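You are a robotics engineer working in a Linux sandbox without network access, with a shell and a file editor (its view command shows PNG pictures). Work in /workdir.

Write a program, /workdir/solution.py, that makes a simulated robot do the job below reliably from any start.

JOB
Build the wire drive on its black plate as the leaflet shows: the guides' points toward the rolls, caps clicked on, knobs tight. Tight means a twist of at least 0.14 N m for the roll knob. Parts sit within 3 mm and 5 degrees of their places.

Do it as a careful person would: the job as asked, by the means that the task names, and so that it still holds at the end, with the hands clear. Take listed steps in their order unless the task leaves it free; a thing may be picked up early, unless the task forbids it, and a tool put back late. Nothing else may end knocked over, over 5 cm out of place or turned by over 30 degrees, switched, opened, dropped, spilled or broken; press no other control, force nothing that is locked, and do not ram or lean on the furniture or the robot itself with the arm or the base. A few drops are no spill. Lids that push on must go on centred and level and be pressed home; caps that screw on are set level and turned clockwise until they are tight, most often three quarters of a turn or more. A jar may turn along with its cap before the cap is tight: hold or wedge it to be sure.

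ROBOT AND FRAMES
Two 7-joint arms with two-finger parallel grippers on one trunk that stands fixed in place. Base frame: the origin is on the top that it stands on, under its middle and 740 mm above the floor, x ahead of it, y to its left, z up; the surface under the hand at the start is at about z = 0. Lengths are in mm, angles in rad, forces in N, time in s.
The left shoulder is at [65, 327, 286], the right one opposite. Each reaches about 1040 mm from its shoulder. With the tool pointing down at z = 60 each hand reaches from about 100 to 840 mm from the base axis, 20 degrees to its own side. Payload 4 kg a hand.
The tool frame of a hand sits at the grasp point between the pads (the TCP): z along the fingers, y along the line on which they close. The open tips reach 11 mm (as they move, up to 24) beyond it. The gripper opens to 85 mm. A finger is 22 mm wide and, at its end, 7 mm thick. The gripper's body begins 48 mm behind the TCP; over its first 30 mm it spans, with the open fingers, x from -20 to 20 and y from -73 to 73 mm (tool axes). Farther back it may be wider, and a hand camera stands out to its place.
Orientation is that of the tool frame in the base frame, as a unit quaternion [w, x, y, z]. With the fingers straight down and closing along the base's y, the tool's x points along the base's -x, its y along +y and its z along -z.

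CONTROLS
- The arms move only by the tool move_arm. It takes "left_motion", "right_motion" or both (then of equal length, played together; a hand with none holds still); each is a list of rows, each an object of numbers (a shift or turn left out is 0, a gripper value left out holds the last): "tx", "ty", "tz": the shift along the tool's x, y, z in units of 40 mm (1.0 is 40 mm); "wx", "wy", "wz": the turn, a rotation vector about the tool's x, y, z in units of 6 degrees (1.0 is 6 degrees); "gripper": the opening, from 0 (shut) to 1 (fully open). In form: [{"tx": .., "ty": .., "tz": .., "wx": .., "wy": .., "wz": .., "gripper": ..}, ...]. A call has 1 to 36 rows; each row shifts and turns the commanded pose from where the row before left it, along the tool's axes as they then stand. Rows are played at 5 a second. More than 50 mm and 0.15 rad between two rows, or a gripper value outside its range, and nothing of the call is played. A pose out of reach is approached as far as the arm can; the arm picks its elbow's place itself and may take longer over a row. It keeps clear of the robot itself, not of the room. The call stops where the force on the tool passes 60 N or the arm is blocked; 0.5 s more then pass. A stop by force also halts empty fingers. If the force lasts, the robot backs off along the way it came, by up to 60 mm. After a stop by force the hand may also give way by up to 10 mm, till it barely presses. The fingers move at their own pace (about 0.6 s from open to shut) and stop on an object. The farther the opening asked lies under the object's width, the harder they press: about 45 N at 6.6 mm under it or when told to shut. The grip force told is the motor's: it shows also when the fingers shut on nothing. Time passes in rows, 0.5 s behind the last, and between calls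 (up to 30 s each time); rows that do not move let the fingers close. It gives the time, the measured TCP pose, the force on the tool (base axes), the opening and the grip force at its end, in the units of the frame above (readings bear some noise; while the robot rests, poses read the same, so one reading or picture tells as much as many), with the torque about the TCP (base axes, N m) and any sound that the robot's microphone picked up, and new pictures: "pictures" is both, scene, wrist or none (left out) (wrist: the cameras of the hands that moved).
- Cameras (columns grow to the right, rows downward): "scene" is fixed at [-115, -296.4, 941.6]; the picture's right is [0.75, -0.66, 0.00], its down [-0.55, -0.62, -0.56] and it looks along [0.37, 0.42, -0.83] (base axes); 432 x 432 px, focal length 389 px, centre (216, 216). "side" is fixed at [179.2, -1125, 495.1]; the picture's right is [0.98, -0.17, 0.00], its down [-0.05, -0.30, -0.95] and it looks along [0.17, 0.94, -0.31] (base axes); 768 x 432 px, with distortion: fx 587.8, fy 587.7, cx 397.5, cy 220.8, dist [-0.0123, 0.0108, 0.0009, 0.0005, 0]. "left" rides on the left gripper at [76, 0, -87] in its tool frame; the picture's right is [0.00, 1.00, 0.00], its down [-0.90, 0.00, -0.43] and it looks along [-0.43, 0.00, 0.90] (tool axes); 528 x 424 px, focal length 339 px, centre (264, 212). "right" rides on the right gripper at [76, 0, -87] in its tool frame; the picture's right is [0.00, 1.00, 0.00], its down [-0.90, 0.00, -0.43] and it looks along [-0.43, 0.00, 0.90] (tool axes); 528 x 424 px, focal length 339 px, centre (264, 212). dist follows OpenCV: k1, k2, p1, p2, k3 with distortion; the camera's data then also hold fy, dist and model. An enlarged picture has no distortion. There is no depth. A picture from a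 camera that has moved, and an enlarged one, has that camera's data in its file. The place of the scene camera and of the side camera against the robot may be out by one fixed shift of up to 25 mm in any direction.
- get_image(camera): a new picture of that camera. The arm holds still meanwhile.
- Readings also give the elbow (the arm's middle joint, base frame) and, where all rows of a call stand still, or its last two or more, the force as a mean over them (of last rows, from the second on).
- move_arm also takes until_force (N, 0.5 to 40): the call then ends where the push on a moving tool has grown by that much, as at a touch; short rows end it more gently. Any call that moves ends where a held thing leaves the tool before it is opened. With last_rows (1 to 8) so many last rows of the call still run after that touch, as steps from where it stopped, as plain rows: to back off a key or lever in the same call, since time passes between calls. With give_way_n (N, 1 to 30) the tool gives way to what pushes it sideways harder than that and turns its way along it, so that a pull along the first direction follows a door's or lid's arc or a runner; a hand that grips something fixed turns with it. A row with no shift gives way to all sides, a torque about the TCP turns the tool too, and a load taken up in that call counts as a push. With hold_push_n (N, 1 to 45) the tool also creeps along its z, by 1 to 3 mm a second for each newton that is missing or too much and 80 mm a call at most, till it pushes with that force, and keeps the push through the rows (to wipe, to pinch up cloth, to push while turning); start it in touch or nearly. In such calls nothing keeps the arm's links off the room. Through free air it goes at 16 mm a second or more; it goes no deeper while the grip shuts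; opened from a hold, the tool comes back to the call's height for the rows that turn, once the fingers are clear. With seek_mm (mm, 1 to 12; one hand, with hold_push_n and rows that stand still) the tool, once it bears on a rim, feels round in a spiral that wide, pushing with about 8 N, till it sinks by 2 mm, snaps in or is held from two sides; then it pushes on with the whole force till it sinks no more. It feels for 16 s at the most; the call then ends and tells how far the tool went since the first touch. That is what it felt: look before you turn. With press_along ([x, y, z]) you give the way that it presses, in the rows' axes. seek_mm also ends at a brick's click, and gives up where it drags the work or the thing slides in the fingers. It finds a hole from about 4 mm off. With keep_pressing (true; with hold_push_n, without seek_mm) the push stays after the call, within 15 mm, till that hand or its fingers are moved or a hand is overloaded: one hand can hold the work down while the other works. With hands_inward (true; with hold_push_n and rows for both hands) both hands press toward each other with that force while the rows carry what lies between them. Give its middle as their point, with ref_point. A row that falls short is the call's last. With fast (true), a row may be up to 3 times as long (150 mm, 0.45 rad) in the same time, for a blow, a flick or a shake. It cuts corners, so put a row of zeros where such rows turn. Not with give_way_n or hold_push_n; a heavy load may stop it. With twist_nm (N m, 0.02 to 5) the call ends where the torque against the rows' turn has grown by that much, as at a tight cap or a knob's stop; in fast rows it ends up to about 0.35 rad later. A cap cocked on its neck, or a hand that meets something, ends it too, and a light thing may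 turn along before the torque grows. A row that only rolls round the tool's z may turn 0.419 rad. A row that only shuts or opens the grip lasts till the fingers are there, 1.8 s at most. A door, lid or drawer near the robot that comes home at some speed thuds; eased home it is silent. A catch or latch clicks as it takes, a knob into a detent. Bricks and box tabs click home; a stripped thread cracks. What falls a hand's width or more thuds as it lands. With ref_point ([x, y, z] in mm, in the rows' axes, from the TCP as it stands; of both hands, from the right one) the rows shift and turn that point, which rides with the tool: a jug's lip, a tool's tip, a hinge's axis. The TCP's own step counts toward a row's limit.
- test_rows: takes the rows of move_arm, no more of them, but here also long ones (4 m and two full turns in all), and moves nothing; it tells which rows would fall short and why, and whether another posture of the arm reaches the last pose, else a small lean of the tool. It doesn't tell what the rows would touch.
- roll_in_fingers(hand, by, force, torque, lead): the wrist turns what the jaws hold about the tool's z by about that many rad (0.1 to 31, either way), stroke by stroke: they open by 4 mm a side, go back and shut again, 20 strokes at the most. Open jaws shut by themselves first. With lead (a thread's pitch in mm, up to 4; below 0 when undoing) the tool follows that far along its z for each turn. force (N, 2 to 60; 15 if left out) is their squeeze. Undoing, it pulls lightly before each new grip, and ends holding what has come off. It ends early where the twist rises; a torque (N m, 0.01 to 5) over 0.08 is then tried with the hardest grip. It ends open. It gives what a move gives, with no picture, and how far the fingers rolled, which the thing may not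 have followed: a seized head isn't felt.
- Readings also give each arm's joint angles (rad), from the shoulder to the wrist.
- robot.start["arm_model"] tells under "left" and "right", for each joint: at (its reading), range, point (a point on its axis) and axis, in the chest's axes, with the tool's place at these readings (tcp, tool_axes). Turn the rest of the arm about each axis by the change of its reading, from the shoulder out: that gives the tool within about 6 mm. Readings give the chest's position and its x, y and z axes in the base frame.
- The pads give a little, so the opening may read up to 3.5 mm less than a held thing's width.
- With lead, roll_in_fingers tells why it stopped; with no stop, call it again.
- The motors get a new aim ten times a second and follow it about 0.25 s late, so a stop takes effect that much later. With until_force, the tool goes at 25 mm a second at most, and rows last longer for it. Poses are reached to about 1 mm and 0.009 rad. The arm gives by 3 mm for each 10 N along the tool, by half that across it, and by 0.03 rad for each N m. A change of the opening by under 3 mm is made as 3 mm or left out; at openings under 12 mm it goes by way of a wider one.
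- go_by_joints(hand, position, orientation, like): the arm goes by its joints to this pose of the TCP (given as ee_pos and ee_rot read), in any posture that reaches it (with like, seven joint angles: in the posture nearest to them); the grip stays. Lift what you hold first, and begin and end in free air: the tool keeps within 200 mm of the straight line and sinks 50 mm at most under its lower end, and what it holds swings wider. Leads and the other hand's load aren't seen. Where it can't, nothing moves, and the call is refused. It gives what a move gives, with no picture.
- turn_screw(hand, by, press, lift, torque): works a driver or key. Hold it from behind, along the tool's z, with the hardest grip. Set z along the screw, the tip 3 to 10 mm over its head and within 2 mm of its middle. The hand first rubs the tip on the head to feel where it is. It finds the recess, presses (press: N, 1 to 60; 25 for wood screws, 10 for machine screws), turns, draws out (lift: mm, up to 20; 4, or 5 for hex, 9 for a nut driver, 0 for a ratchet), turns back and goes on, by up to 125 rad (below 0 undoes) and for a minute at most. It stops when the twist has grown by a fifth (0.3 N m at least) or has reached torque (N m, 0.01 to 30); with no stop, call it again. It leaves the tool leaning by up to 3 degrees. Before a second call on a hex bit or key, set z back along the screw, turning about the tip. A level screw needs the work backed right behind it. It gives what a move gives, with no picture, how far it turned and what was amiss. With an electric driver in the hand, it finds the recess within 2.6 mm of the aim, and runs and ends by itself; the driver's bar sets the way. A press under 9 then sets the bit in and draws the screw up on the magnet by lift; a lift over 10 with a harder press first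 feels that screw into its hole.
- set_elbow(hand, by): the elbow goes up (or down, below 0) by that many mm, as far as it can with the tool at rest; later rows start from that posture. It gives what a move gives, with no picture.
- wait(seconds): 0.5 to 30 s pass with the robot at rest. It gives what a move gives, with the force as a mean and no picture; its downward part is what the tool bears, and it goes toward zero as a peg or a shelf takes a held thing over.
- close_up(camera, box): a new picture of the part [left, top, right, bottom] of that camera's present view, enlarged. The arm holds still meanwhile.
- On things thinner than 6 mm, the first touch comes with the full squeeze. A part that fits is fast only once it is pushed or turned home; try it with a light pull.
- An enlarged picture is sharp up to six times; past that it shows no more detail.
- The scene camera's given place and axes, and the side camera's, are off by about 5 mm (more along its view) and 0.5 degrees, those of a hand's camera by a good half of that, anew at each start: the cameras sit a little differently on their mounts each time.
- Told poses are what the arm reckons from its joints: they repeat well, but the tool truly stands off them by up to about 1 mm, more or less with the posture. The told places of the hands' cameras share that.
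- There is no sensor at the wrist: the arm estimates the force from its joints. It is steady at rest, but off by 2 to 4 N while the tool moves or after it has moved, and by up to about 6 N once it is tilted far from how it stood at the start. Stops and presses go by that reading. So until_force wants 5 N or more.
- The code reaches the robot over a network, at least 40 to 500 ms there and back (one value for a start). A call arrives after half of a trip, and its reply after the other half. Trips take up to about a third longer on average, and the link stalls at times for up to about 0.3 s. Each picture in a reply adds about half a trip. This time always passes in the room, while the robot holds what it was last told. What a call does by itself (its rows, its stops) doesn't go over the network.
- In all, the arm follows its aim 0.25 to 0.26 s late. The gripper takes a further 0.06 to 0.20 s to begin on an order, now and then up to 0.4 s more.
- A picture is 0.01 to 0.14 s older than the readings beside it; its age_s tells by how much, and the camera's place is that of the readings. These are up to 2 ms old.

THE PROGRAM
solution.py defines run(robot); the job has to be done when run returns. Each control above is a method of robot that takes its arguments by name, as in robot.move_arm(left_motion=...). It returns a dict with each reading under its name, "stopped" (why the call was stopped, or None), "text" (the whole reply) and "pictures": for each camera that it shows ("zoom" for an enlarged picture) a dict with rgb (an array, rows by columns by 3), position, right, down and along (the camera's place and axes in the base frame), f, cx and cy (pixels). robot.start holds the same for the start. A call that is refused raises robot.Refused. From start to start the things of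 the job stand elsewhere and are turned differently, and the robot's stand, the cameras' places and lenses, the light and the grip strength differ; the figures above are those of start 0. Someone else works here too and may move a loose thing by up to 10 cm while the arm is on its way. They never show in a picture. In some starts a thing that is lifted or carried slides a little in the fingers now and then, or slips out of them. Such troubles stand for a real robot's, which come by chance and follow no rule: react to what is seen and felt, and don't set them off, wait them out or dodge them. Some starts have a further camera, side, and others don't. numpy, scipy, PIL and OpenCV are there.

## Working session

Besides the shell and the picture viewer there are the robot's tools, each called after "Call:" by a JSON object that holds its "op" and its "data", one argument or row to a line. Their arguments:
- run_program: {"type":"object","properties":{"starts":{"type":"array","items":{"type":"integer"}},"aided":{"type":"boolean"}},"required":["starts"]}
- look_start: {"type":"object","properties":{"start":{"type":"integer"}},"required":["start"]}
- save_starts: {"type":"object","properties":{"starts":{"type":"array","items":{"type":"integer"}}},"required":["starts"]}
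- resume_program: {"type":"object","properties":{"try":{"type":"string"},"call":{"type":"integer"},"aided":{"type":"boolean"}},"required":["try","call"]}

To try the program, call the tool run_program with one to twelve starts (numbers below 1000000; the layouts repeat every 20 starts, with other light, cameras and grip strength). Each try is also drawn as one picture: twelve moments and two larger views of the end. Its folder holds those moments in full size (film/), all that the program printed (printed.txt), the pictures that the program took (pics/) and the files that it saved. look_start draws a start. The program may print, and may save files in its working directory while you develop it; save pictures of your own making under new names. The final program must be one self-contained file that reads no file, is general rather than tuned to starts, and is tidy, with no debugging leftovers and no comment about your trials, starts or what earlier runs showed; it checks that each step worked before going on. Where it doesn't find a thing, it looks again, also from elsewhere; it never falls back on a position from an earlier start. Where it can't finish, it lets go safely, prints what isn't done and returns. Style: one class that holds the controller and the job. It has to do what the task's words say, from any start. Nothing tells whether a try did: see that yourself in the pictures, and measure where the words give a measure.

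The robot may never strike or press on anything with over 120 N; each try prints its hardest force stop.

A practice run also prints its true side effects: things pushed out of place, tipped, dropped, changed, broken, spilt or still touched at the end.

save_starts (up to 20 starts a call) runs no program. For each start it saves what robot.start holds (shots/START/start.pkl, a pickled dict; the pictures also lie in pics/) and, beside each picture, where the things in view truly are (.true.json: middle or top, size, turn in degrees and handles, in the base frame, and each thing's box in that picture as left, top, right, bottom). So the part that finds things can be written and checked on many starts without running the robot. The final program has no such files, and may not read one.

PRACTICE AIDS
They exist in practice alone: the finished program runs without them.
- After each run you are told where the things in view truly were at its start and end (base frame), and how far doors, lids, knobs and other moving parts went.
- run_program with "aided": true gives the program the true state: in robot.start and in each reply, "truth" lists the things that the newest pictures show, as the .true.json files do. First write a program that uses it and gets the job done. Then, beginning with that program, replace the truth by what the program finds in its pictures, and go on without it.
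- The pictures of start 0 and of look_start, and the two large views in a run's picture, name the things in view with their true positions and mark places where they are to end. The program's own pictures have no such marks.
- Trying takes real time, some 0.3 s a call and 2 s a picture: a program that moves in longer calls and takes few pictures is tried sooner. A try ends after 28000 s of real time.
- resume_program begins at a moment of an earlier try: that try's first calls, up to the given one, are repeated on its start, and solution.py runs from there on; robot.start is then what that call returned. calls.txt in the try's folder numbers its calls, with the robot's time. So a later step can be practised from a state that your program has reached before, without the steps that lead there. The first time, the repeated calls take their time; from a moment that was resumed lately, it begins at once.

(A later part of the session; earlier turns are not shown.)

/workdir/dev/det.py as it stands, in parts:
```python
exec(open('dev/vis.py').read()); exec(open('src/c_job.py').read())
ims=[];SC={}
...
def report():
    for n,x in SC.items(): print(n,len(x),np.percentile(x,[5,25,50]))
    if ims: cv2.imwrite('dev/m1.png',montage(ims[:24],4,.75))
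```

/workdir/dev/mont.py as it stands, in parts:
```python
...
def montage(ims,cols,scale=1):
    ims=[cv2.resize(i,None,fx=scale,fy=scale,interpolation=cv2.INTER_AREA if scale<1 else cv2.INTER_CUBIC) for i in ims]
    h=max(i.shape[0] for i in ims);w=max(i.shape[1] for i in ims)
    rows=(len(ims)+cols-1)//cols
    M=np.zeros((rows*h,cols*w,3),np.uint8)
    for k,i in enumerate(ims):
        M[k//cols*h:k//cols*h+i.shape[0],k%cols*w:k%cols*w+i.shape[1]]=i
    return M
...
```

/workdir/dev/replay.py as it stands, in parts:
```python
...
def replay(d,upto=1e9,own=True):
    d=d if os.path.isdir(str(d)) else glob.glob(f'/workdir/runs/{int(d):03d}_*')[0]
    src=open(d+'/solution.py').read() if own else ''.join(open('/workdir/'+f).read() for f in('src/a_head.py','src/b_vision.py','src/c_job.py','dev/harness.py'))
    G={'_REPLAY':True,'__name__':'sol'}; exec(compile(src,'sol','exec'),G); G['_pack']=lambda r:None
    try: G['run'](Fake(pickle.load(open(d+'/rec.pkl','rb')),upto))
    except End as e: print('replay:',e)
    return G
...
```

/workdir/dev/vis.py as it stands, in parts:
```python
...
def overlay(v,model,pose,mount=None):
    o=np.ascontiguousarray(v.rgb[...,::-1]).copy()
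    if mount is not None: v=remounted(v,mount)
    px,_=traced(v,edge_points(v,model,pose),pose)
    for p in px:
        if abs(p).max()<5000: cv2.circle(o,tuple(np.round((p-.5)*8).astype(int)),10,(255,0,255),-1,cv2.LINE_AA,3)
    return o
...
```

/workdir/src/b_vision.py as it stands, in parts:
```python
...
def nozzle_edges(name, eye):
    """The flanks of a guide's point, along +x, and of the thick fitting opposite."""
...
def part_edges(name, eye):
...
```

View /workdir/runs/012_start0/film.png

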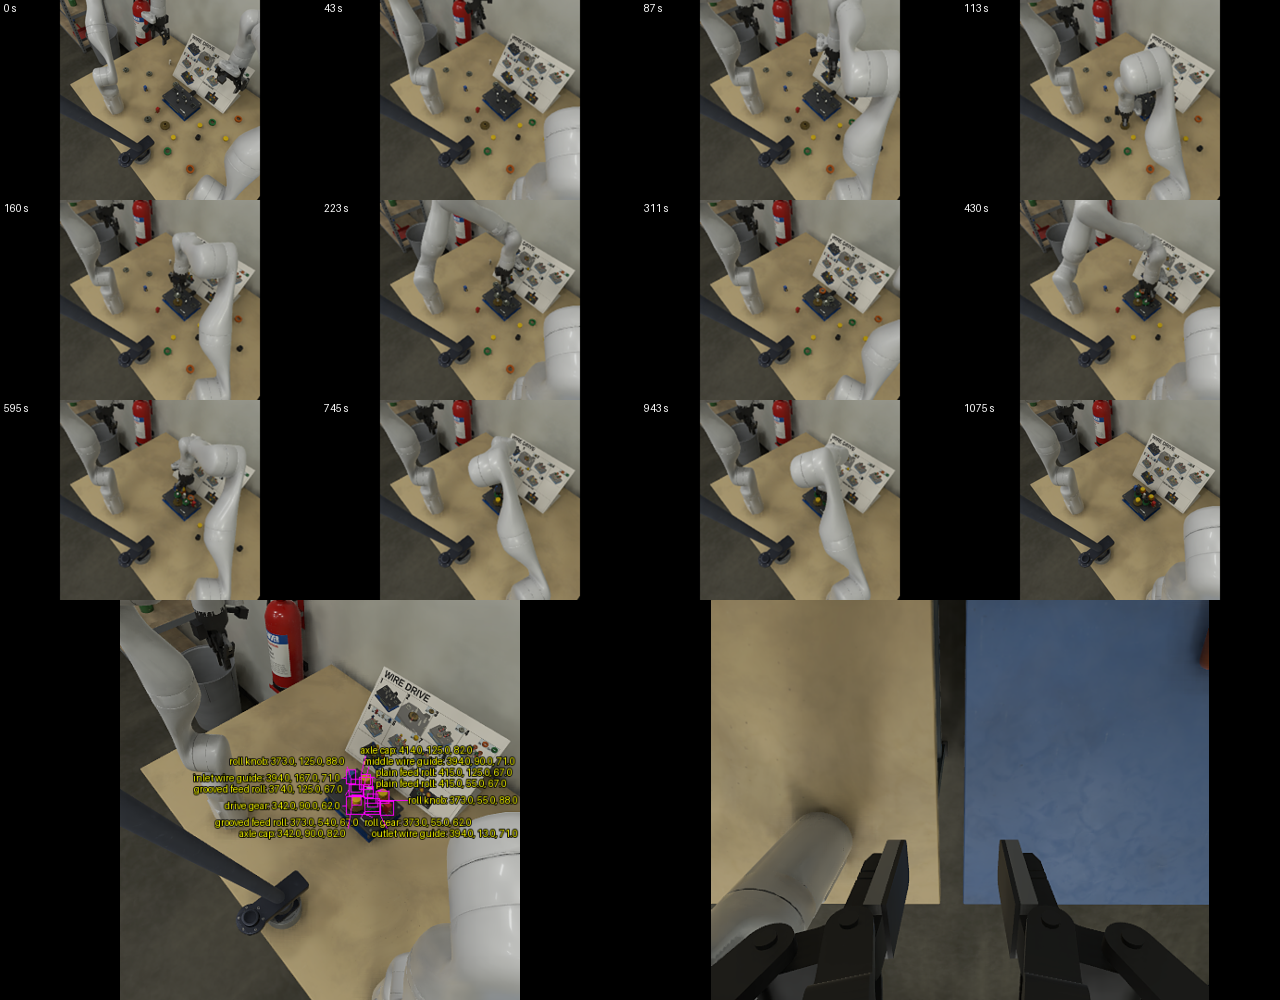

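```bash
cd /workdir; L=runs/012_start0/log.txt; sed -n '/INSTALL left plain/,$p' $L | grep "INSTALL\|H(\|PUSH_HOME\|until_force': 8\|hold_push\|roll\b.*{\|TEXT\|SCREW\|PUT_DOWN\|fit_edges.*guide" | cut -c1-250 | sed 's/ j [-0-9. ]*//; s/   */ /g'
```

```text
 146 264.5 INSTALL left plain roll
 155 279.1 = H(plain roll,[ 0.24 0. 25.5 ],l-0.1,t0.0,w39.4)
 158 283.2 = H(plain roll,[-0.38 -0.32 26.4 ],l0.1,t0.0,w39.4)
 161 289.2 > move l 3 {'until_force': 8} [413.3 123.9 85.8] F [1.7 -0.9 -2.0] w 39.4{'stopped': "stopped in row 3 (left hand): the force on the tool changed by as much as was asked; the commanded pose now lies on 
 161 289.2 PUSH_HOME P(413.5,124.2,86.4,y45.0,l0.1) left plain roll
 162 291.6 > move l 8 {'hold_push_n': 12} [413.6 123.6 85.6] F [-2.1 1.3 12.1] w 39.4
 164 294.7 INSTALL right plain roll
 176 322.6 = H(plain roll,[ 0.54 -0. 25.7 ],l-0.0,t270.0,w40.2)
 179 326.2 = H(plain roll,[-0.22 -0.24 26.4 ],l-0.5,t-90.0,w40.2)
 182 332.1 > move r 3 {'until_force': 8} [414.5 55.2 85.6] F [0.6 1.4 -1.4] w 40.2
 182 332.1 PUSH_HOME P(414.7,54.8,86.4,y-225.0,l-0.5) right plain roll
 183 334.4 > move r 8 {'hold_push_n': 12} [414.8 55.6 85.5] F [-2.5 -2.1 11.5] w 40.2
 185 337.6 INSTALL left grooved roll
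 194 350.7 = H(grooved roll,[-0.47 -0. 25.3 ],l0.4,t225.0,w39.4)
 197 353.7 = H(grooved roll,[-1.08 -0.07 26.06],l0.2,t-135.0,w39.4)
 200 359.6 > move r 3 {'until_force': 8} [374.9 125.6 98.4] F [-1.3 1.3 -0.2] w 39.4{'stopped': "stopped in row 1 (right hand): the force on the tool changed by as much as was asked; the commanded pose now lies o
 200 359.6 PUSH_HOME P(374.3,125.3,86.1,y-165.0,l0.2) left grooved roll
 201 361.9 > move r 8 {'hold_push_n': 12} [375.2 125.7 98.0] F [-2.3 -0.6 10.8] w 39.4
 202 366.6 > move r 4 {'hold_push_n': 15, 'seek_mm': 4} [372.9 124.4 84.9] F [0.7 1.4 -0.2] w 39.4{'stopped': 'stopped in row 4 (right hand): it sank and bears again, or is held from two sides; the commanded po
 202 366.6 TEXT [t: 366.6 the right tool went since the first touch: [-2.1, -1.5, -13.0] stopped in row 4 (right hand): it sank and bears again, or is held from two sides; the commanded pose is now the measured one]
 204 369.8 INSTALL right grooved roll
 216 398.4 = H(grooved roll,[-0.37 0. 25.4 ],l0.0,t-75.0,w39.4)
 219 401.8 = H(grooved roll,[-0.31 -0.46 25.84],l-0.3,t-75.0,w39.4)
 222 407.4 > move l 3 {'until_force': 8} [373.0 53.7 98.7] F [0.5 -1.1 0.5] w 39.4{'stopped': "stopped in row 1 (left hand): the force on the tool changed by as much as was asked; the commanded pose now lies on th
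 222 407.4 PUSH_HOME P(373.6,54.2,85.8,y150.0,l-0.3) right grooved roll
 223 409.8 > move l 8 {'hold_push_n': 12} [373.2 53.5 98.6] F [-1.7 0.5 11.3] w 39.4
 224 427.0 > move l 4 {'hold_push_n': 15, 'seek_mm': 4} [372.7 53.9 85.1] F [1.6 -0.5 0.3] w 39.4{'stopped': 'stopped in row 4 (left hand): it sank and bears again, or is held from two sides; the commanded pose 
 224 427.0 TEXT [t: 427.0 the left tool went since the first touch: [-0.9, 0.4, -13.6] stopped in row 4 (left hand): it sank and bears again, or is held from two sides; the commanded pose is now the measured one]
 226 429.6 INSTALL inlet guide
 233 448.3 fit_edges inlet guide [275.61 316.95 -0.08 88.81 0. 0. ] d [-0.11 -0.16 -0.08 -1.19 0. 0. ] share 1.00
 238 458.2 = H(inlet guide,[ 0.5 -0. 51.2],l-0.2,t90.0,w17.9)
 241 460.5 fit_edges inlet guide [394.63 164.52 107.48 90.22 -0.01 0.24] d [ 0.22 0.02 -0.32 0.34 -0.01 0.24] share 0.71
 241 460.5 = H(inlet guide,[-0.32 0.02 51.52],l-0.5,t90.3,w17.9)
 244 466.0 > move r 3 {'until_force': 8} [393.6 165.3 101.2] F [0.0 1.4 0.5] w 17.9
 244 466.0 PUSH_HOME P(393.2,164.8,101.5,y-0.3,l-0.5) inlet guide
 245 468.3 > move r 8 {'hold_push_n': 12} [393.9 165.6 101.0] F [-2.2 -2.1 11.3] w 17.9
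 247 471.7 INSTALL middle guide
 254 487.8 fit_edges middle guide [554.52 384.65 0.14 71.67 0. 0. ] d [ 0.03 0.11 0.14 -0.33 0. 0. ] share 1.00
 259 496.5 = H(middle guide,[-0.49 -0. 51.1 ],l0.1,t0.0,w12.1)
 262 500.7 fit_edges middle guide [395.08 89.91 105.85 84.8 -0.01 0.2 ] d [ 0. -0.26 -0.15 0.8 -0.15 0.2 ] share 0.82
 262 500.7 = H(middle guide,[-0.23 -0.6 51.25],l-0.1,t-5.2,w12.1)
 265 505.9 > move l 3 {'until_force': 8} [393.5 88.5 107.5] F [0.2 -1.5 1.1] w 12.1{'stopped': "stopped in row 2 (left hand): the force on the tool changed by as much as was asked; the commanded pose now lies on t
 265 505.9 PUSH_HOME P(392.9,89.1,101.2,y95.0,l-0.1) middle guide
 266 508.2 > move l 8 {'hold_push_n': 12} [393.7 88.4 105.7] F [-0.9 0.5 8.7] w 12.1
 267 525.2 > move l 4 {'hold_push_n': 15, 'seek_mm': 4} [391.7 89.6 101.2] F [13.4 2.0 6.0] w 12.1{'the left tool went since the first touch': [-1.9, 1.2, -4.0]}
 267 525.2 TEXT [t: 525.2 the left tool went since the first touch: [-1.9, 1.2, -4.0]]
 269 528.4 INSTALL outlet guide
 276 547.9 fit_edges outlet guide [231.79 142.51 -0.09 7.5 0. 0. ] d [ 0.05 -0.19 -0.09 1.5 0. 0. ] share 0.96
 281 558.4 = H(outlet guide,[-0.64 0. 50.5 ],l0.2,t360.0,w16.0)
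 284 562.3 fit_edges outlet guide [394.07 15.26 108.11 -89.97 0.05 0.07] d [ 0.07 0.15 -0.69 0.03 0.11 0.07] share 0.69
 284 562.3 = H(outlet guide,[-1.09 0.07 51.19],l0.1,t0.0,w16.0)
 287 568.0 > move r 3 {'until_force': 8} [393.5 15.7 100.6] F [0.3 0.6 2.7] w 16.0
 287 568.0 PUSH_HOME P(393.4,16.0,101.2,y-90.0,l0.1) outlet guide
 288 570.4 > move r 8 {'hold_push_n': 12} [393.7 16.0 100.5] F [-0.6 0.1 11.8] w 16.0
 290 574.0 INSTALL left cap
 299 586.9 = H(cap,[-0.22 -0. 27. ],l-0.2,t90.0,w26.9)
 302 589.9 = H(cap,[-0.38 -0.28 27.12],l-0.3,t90.0,w26.9)
 305 595.1 > move r 3 {'until_force': 8} [414.8 125.7 102.3] F [-0.7 -0.3 2.5] w 26.9
 305 595.1 PUSH_HOME P(414.6,125.7,101.1,y-90.0,l-0.3) left cap
 306 597.5 > move r 8 {'hold_push_n': 25} [414.4 125.3 101.0] F [-7.5 -9.6 26.3] w 26.9{'heard': 'snap'}
 308 600.4 INSTALL right cap
 317 614.8 = H(cap,[-0.3 -0. 27.6],l-0.0,t90.0,w26.9)
 320 618.0 = H(cap,[-0.73 -0.29 28.16],l-0.2,t90.0,w26.9)
 323 623.4 > move r 3 {'until_force': 8} [414.5 55.8 103.1] F [1.3 0.1 3.9] w 26.9
 323 623.4 PUSH_HOME P(414.5,56.0,102.2,y-90.0,l-0.2) right cap
 324 625.7 > move r 8 {'hold_push_n': 25} [414.4 55.5 101.9] F [-4.9 -6.5 24.3] w 26.9{'heard': 'snap'}
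 326 628.5 INSTALL drive gear's cap
 335 641.9 = H(cap,[ 0.01 0. 27.5 ],l0.1,t90.0,w26.9)
 338 644.5 = H(cap,[-0.14 -0.21 27.8 ],l0.0,t90.0,w26.9)
 341 649.6 > move r 3 {'until_force': 8} [342.0 90.1 102.9] F [0.4 2.0 0.3] w 26.9{'stopped': "stopped in row 3 (right hand): the force on the tool changed by as much as was asked; the commanded pose now lies on t
 341 649.6 PUSH_HOME P(342.2,90.3,101.8,y-90.0,l0.0) drive gear's cap
 342 651.9 > move r 8 {'hold_push_n': 25} [341.8 90.0 101.7] F [-4.2 -5.3 23.8] w 26.9{'heard': 'snap'}
 344 654.9 INSTALL left knob
 348 660.9 fit_edges middle guide [ 413.15 -310.85 0.02 168.36 0. 0. ] d [ 0.05 -0.32 0.02 0.36 0. 0. ] share 0.43
 353 670.2 = H(knob,[ 0.25 0. 40.4 ],l0.1,t90.0,w25.0)
 356 675.0 = H(knob,[-0.44 -0.26 41.3 ],l0.4,t90.0,w25.0)
 359 680.4 > move r 3 {'until_force': 8} [373.3 125.0 120.7] F [1.5 1.7 0.3] w 25.0{'stopped': "stopped in row 2 (right hand): the force on the tool changed by as much as was asked; the commanded pose now lies on 
 359 680.4 SCREW_DOWN P(373.2,125.6,115.3,y-90.0,l0.4)
 360 681.9 > move r 4 {'hold_push_n': 6} [373.3 125.0 120.7] F [0.7 0.1 5.4] w 25.0
 361 745.4 > roll r 0 {'by': 25, 'force': 15, 'torque': 0.22, 'lead': 1.0} [373.2 125.1 119.2] F [1.2 1.8 -0.4] w 37.4{'fingers rolled': 16.581, 'strokes': 6}
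 361 745.4 TEXT [t: 745.4 fingers rolled: 16.581 strokes: 6]
 362 818.6 > roll r 0 {'by': 25, 'force': 15, 'torque': 0.22, 'lead': 1.0} [373.9 124.9 118.0] F [1.0 2.5 0.7] w 37.4{'fingers rolled': 15.708, 'strokes': 6}
 362 818.6 TEXT [t: 818.6 fingers rolled: 15.708 strokes: 6]
 363 857.2 > roll r 0 {'by': 25, 'force': 15, 'torque': 0.22, 'lead': 1.0} [373.6 125.3 117.9] F [0.1 1.4 -0.5] w 37.4{'stopped': 'the twist at the wrist rose to the torque asked for', 'fingers rolled': 5.166, 
 363 857.2 TEXT [t: 857.2 fingers rolled: 5.166 strokes: 4 stopped: the twist at the wrist rose to the torque asked for]
 364 858.5 INSTALL right knob
 368 863.0 fit_edges middle guide [ 294.05 -136.78 -0.01 49.29 0. 0. ] d [ 0.32 -0.3 -0.01 1.29 0. 0. ] share 0.51
 373 872.2 = H(knob,[-0.24 -0. 41. ],l0.1,t210.0,w24.6)
 376 874.8 = H(knob,[-0.52 -0.21 41.93],l0.2,t-150.0,w24.6)
 379 880.0 > move r 3 {'until_force': 8} [373.4 55.2 121.3] F [0.2 1.4 -1.0] w 24.6{'stopped': "stopped in row 2 (right hand): the force on the tool changed by as much as was asked; the commanded pose now lies on
 379 880.0 SCREW_DOWN P(373.7,54.5,115.9,y-210.0,l0.2)
 380 881.5 > move r 4 {'hold_push_n': 6} [373.5 55.2 121.3] F [-1.3 -0.4 6.1] w 24.6
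 381 943.2 > roll r 0 {'by': 25, 'force': 15, 'torque': 0.22, 'lead': 1.0} [373.1 54.9 119.7] F [0.9 1.8 -0.6] w 37.1{'fingers rolled': 14.661, 'strokes': 6}
 381 943.2 TEXT [t: 943.2 fingers rolled: 14.661 strokes: 6]
 382 1015.1 > roll r 0 {'by': 25, 'force': 15, 'torque': 0.22, 'lead': 1.0} [373.5 54.9 119.1] F [1.3 1.9 0.1] w 35.9{'fingers rolled': 15.708, 'strokes': 6}
 382 1015.1 TEXT [t: 1015.1 fingers rolled: 15.708 strokes: 6]
 383 1065.6 > roll r 0 {'by': 25, 'force': 15, 'torque': 0.22, 'lead': 1.0} [373.5 55.0 119.2] F [0.9 2.8 -1.1] w 36.3{'stopped': 'the twist at the wrist rose to the torque asked for', 'fingers rolled': 6.964, '
 383 1065.6 TEXT [t: 1065.6 fingers rolled: 6.964 strokes: 5 stopped: the twist at the wrist rose to the torque asked for]
```

```bash
cd /workdir; cat > /tmp/r.py <<'EOF'
exec(open('dev/replay.py').read())
G=replay(12)
F=[{**f,'views':[vars(v) for v in f['views']]} for f in G['_FITS']]
for f in F:
    for v in f['views']: v.pop('colours',None)
pickle.dump(F,open('data/fits_012.pkl','wb'))
exec(open('dev/vis.py').read())
ims=[]
for f in F:
    v=SimpleNamespace(**f['views'][0])
    if f['name'] in('inlet guide','outlet guide','middle guide') and 230<f['n']<290: ims.append(overlay(v,lambda e:part_edges(f['name'],e)+nozzle_edges(f['name'],e),f['state'][:6]))
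    if f['name']=='plate' and f['n']>300: ims.append(overlay(v,plate_edges,f['state'][:6]))
cv2.imwrite('dev/m1.png',montage(ims[:9],3,1))
EOF
python3 /tmp/r.py
```

```text
calls 386 t 1074.4 cpu 19 troubles []
```

View /workdir/dev/m1.png

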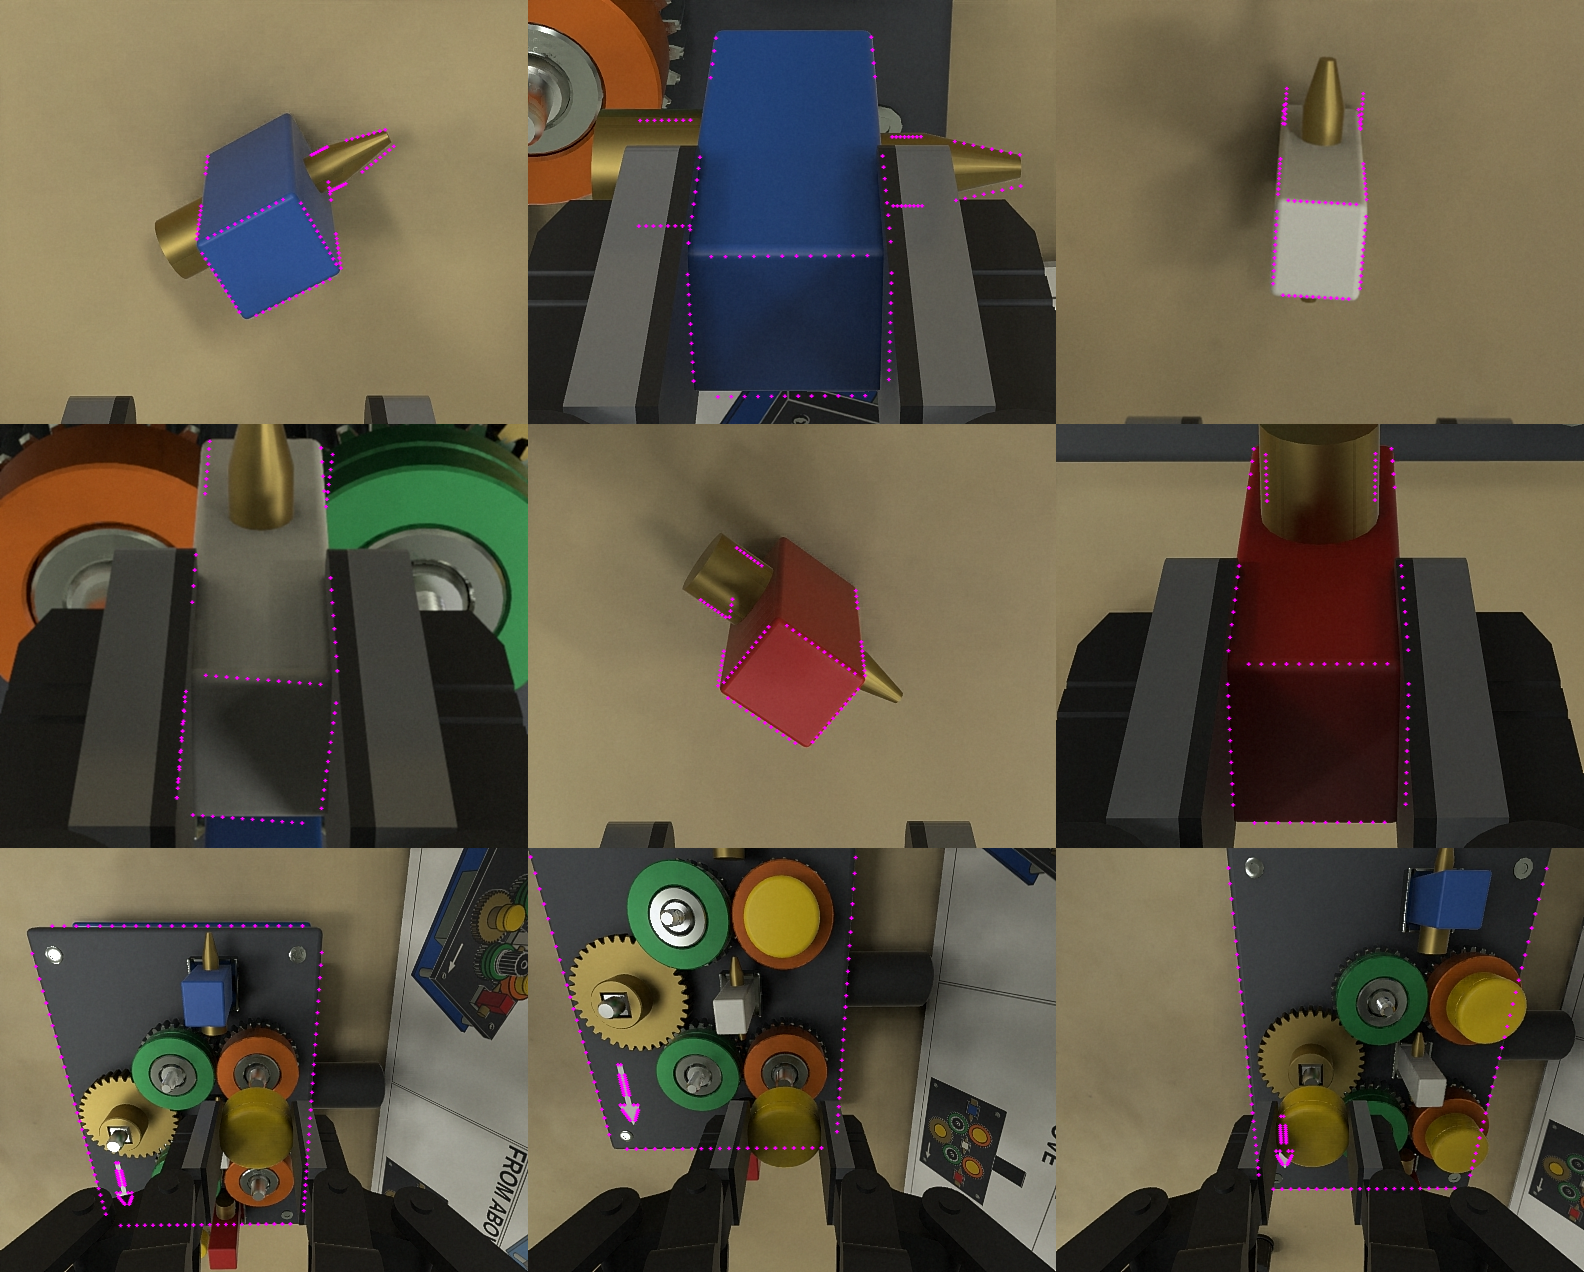

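```bash
cd /workdir; ls; wc -l src/*; cat src/a_head.py
```

```text
__pycache__
data
dev
pics
runs
shots
solution.py
src
start0
  229 src/a_head.py
  386 src/b_vision.py
  531 src/c_job.py
 1146 total
"""Builds the wire drive on its plate, in the order of the leaflet.

The hand cameras find the plate, the leaflet and the loose parts. Each part is
looked at closely, gripped, measured again in the fingers above its place and
pushed home. Lengths are in mm and angles in degrees unless noted.
"""
import itertools
from collections import Counter, namedtuple
from functools import partial
from types import SimpleNamespace

import cv2
import numpy as np
from scipy import ndimage
from scipy.spatial.transform import Rotation

# ------------------------------------------------------------------ the kit

# body: the upright cylinders (radius, top) that make up a part's outline;
# reach: the radius it takes up on the table; width: what the fingers close on
# (for a guide, across its flat sides); tips: the fingertips' height over its foot.
Kind = namedtuple("Kind", "colour body reach width tips")
KINDS = {
    "drive gear": Kind("brass", ((26.5, 10), (11, 24)), 27, 21.8, 12.5),
    "roll gear": Kind("grey", ((20.5, 10), (11, 24)), 21, 21.8, 12.5),
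    "plain roll": Kind("orange", ((20, 13),), 20, 40, 3.5),
    "grooved roll": Kind("green", ((20, 13),), 20, 40, 3.5),
    "inlet guide": Kind("blue", ((10, 42),), 26, 16, 27),
    "middle guide": Kind("grey", ((7.7, 42),), 20, 12, 27),
    "outlet guide": Kind("red", ((10, 42),), 26, 16, 27),
    "cap": Kind("yellow", ((13.5, 15),), 14, 27, 4),
    "knob": Kind("grey", ((14, 3), (12.5, 28)), 14, 25, 17),
}

# The plate's frame: origin in the middle of its top, x along the arrow, y toward
# the motor. A place gives the part's foot when it is home, the height at which
# it first meets the plate, and for a guide the way that its point faces.
Place = namedtuple("Place", "name kind x y z entry facing")
PLATE_TOP = 50.0
FRONT, BACK, WIRE, SHAFT = -2.45, 38.5, 18.0, -33.8
PLACES = (
    Place("drive gear", "drive gear", 0, SHAFT, 0, 33, 0),
    Place("front left gear", "roll gear", -35, FRONT, 0, 36, 0),
    Place("front right gear", "roll gear", 35, FRONT, 0, 36, 0),
    Place("back left gear", "roll gear", -35, BACK, 0, 33, 0),
    Place("back right gear", "roll gear", 35, BACK, 0, 33, 0),
    Place("left plain roll", "plain roll", -35, BACK, 10, 33, 0),
    Place("right plain roll", "plain roll", 35, BACK, 10, 33, 0),
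    Place("left grooved roll", "grooved roll", -35, FRONT, 10, 36, 0),
    Place("right grooved roll", "grooved roll", 35, FRONT, 10, 36, 0),
    Place("inlet guide", "inlet guide", -74.9, WIRE, 0, 14, 0),
    Place("middle guide", "middle guide", 0, WIRE, 0, 14, 0),
    Place("outlet guide", "outlet guide", 74.9, WIRE, 0, 14, 180),
    Place("left cap", "cap", -35, BACK, 24, 33, 0),
    Place("right cap", "cap", 35, BACK, 24, 33, 0),
    Place("drive gear's cap", "cap", 0, SHAFT, 24, 33, 0),
    Place("left knob", "knob", -35, FRONT, 24, 36, 0),
    Place("right knob", "knob", 35, FRONT, 24, 36, 0),
)
ARROW = ((80.1, -51.9), (65.75, -45.75), (65.75, -50.35), (39.9, -50.35),
         (39.9, -53.45), (65.75, -53.45), (65.75, -58.05))
PLATE_BOXES = (((-103, -73, -50), (103, 73, 1)), ((-17, 60, -50), (17, 118, -11)))  # the housing, the motor
LEAFLET = (210.0, 139.0, 266.0)  # half its width; how far back and up its top edge is

# ---------------------------------------------------------------- the robot

SIDES = {"left": 1, "right": -1}
SHOULDER = {hand: np.array([60.0, 330.0 * side, 285.7]) for hand, side in SIDES.items()}
WRIST_TO_TCP = 309.5
# The robot's own feet on the table, as upright cylinders (x, y, radius, top).
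ROBOT_FEET = ((60, 330, 50, 330), (60, -330, 50, 330), (0, 0, 50, 330), (52, 0, 32, 105))
# Rounds of spots (x, y on a hand's own side, yaw) from above which the table is searched.
SCANS = (((300, 450, 180), (520, 380, 135), (400, 0, 90), (250, 130, 90)),
         ((150, 520, 150), (450, 500, 100), (560, 200, 200), (330, 200, 220), (120, 100, 30)))
HOVER = 70.0  # a hand looks at a part from this far above its grip
HIGH = 345.0  # at this height a hand is clear of everything on the table
UP = np.array([0.0, 0.0, 1.0])

# A hand's pose: the TCP, the turn about the vertical (unwrapped, so that it tells
# the wrist's winding) and the lean about the line on which the fingers close.
Pose = namedtuple("Pose", "at yaw lean")

# A part in the fingers: its foot in the tool's frame, the hand's lean at which it
# stands upright, its yaw less the hand's, and the opening that it keeps.
Hold = namedtuple("Hold", "name foot lean twist width")


def turned(axis, degrees):
    c, s = np.cos(np.radians(degrees)), np.sin(np.radians(degrees))
    return np.array({"x": [[1, 0, 0], [0, c, -s], [0, s, c]],
                     "y": [[c, 0, s], [0, 1, 0], [-s, 0, c]],
                     "z": [[c, -s, 0], [s, c, 0], [0, 0, 1]]}[axis], float)


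def tool_axes(yaw, lean):
    return turned("z", yaw) @ turned("y", lean + 180)


def wrapped(degrees, period=360):
    return (degrees + period / 2) % period - period / 2


def heading(vector):
    return np.degrees(np.arctan2(vector[1], vector[0]))


def unit(vectors):
    return vectors / (np.linalg.norm(vectors, axis=-1, keepdims=True) + 1e-12)


def tip_reach(opening):
    """How far the fingertips stand beyond the TCP."""
    return 24.0 - 13.0 * ((opening - 10.0) / 75.0) ** 2


def finger_balls(opening, side):
    """Balls (x, y, z, radius) that fill one finger, in the tool's frame."""
    y, z = opening / 2, tip_reach(opening)
    balls = [(x, y + 3.8, z - d, 3.8) for x in (-7.2, 0, 7.2) for d in (3.8, 12, 22, 33)]
    balls += [(x, y + 8, z - d, 5.5) for x in (-3, 3) for d in (12, 22, 32)]
    balls += [(0, y + 16, z - 52, 18), (0, 53, -66, 20), (0, 20, -70, 22)]
    return np.array(balls, float) * [1, side, 1, 1]


def hand_balls(opening):
    """Balls that fill the whole hand with its cameras, up to the wrist."""
    body = [(0, 0, z, 46) for z in range(-120, -340, -40)]
    body += [(84, 0, -102, 26), (55, 0, -116, 18), (-44, 0, -116, 30),
             (58, -28, -164, 28), (58, 28, -164, 28)]
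    return np.vstack([finger_balls(opening, 1), finger_balls(opening, -1), body])



def finger_solids(opening):
    """The corners of boxes that cover both fingers, in the tool's frame."""
    y, z = opening / 2, tip_reach(opening)
    boxes = [box_corners((-11.5, y, z - 40), (11.5, y + 8.5, z + 0.5)),
             box_corners((-9, y + 4, z - 50), (9, y + 15, z - 5)),
             box_corners((-14, y + 2, z - 64), (14, y + 26, z - 42)),
             np.vstack([box_corners((-18, y + 1, z - 62), (18, y + 28, z - 52)),
                        box_corners((-18, min(y, 4), -80), (18, 72, -66))])]
    return [box * [1, side, 1] for box in boxes for side in (1, -1)]


def box_corners(low, high):
    return np.array(list(itertools.product(*zip(low, high))), float)


def cylinder_corners(foot, radius, top):
    angles = np.linspace(0, 2 * np.pi, 16, endpoint=False)
    return foot + np.array([(radius * np.cos(a), radius * np.sin(a), z) for a in angles for z in (0, top)])


def placed(frame, points):
    """Points of an upright frame (x, y, z, yaw) in the base frame."""
    return np.asarray(points, float) @ turned("z", frame[3]).T + frame[:3]


def raised(pose, by):
    return pose._replace(at=pose.at + by * UP)


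def wrist_of(hand, pose):
    """The middle of the wrist, from the shoulder."""
    return pose.at - WRIST_TO_TCP * tool_axes(pose.yaw, pose.lean)[:, 2] - SHOULDER[hand]


def ease(hand, pose):
    """How far a pose lies within the elbow's range (mm) and the wrist's (degrees)."""
    wrist = wrist_of(hand, pose)
    span, winding = np.linalg.norm(wrist), SIDES[hand] * (pose.yaw - heading(wrist))
    return min(span - 255, 720 - span, 2 * (winding - 25), 2 * (335 - winding))


def yaws_for(hand, point, step, first=0.0):
    """The yaws, step apart, that a wrist over this point can be wound to."""
    middle = heading(point - SHOULDER[hand]) + 180 * SIDES[hand]
    return [yaw for yaw in first % step + np.arange(-540, 540, step) if abs(yaw - middle) < 175]


def in_steps(poses):
    """The poses after the first, with as many between them as the rows' limits ask for."""
    path = []
    for a, b in zip(poses, poses[1:]):
        size = max(np.linalg.norm(b.at - a.at) / 40, np.hypot(b.yaw - a.yaw, b.lean - a.lean) / 7.5)
        count = int(np.ceil(size - 1e-3))
        path += [Pose(*(p + (q - p) * (k + 1) / count for p, q in zip(a, b))) for k in range(count)]
    return path or [poses[-1]]


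def in_between(poses):
    """The poses, with two more between each pair."""
    return [Pose(*(p + (q - p) * k / 3 for p, q in zip(a, b))) for a, b in zip(poses, poses[1:]) for k in (1, 2, 3)]


def lifted(hand, pose, height):
    """The pose raised to at least this height, and drawn in where the arm is too short for that."""
    pose = raised(pose, max(0.0, height - pose.at[2]))
    wrist = wrist_of(hand, pose)
    excess = np.hypot(*wrist[:2]) - np.sqrt(max(722 ** 2 - wrist[2] ** 2, 0))
    return pose._replace(at=pose.at - max(excess, 0) * unit(wrist * [1, 1, 0]))


def route(hand, start, goal, height):
    """A way up to this height, round the shoulder and down to the goal."""
    ends = []
    for pose in (start, goal):
        wrist = wrist_of(hand, lifted(hand, pose, height))
        ends.append(np.array([np.hypot(*wrist[:2]), heading(wrist), wrist[2], pose.yaw, pose.lean]))
    change = abs(ends[1] - ends[0])
    sweep = np.radians(change[1]) * max(ends[0][0], ends[1][0])
    count = int(max(np.linalg.norm([change[0], sweep, change[2]]) / 38, np.hypot(*change[3:]) / 7.4)) + 2
    crossing = []
    for radius, azimuth, z, yaw, lean in np.linspace(*ends, count):
        wrist = SHOULDER[hand] + turned("z", azimuth) @ [radius, 0, z]
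        crossing.append(Pose(wrist + WRIST_TO_TCP * tool_axes(yaw, lean)[:, 2], yaw, lean))
    return in_steps([start, *crossing, goal])


def grip_pose(name, foot, yaw, lean):
    """The hand's pose for gripping a part; leaning, it uses the lower corner of its pads."""
    kind, aside = KINDS[name], -np.clip(lean / 3, -5, 5)
    height = kind.tips + (11 - abs(aside)) * abs(np.sin(np.radians(lean)))
    return Pose(foot + height * UP - tool_axes(yaw, lean) @ [aside, 0, tip_reach(kind.width)], yaw, lean)


def carry_pose(hold, foot, yaw):
    """The hand's pose, at this yaw, that has the held part upright on this spot."""
    return Pose(foot - tool_axes(yaw, hold.lean) @ hold.foot, yaw, hold.lean)
```

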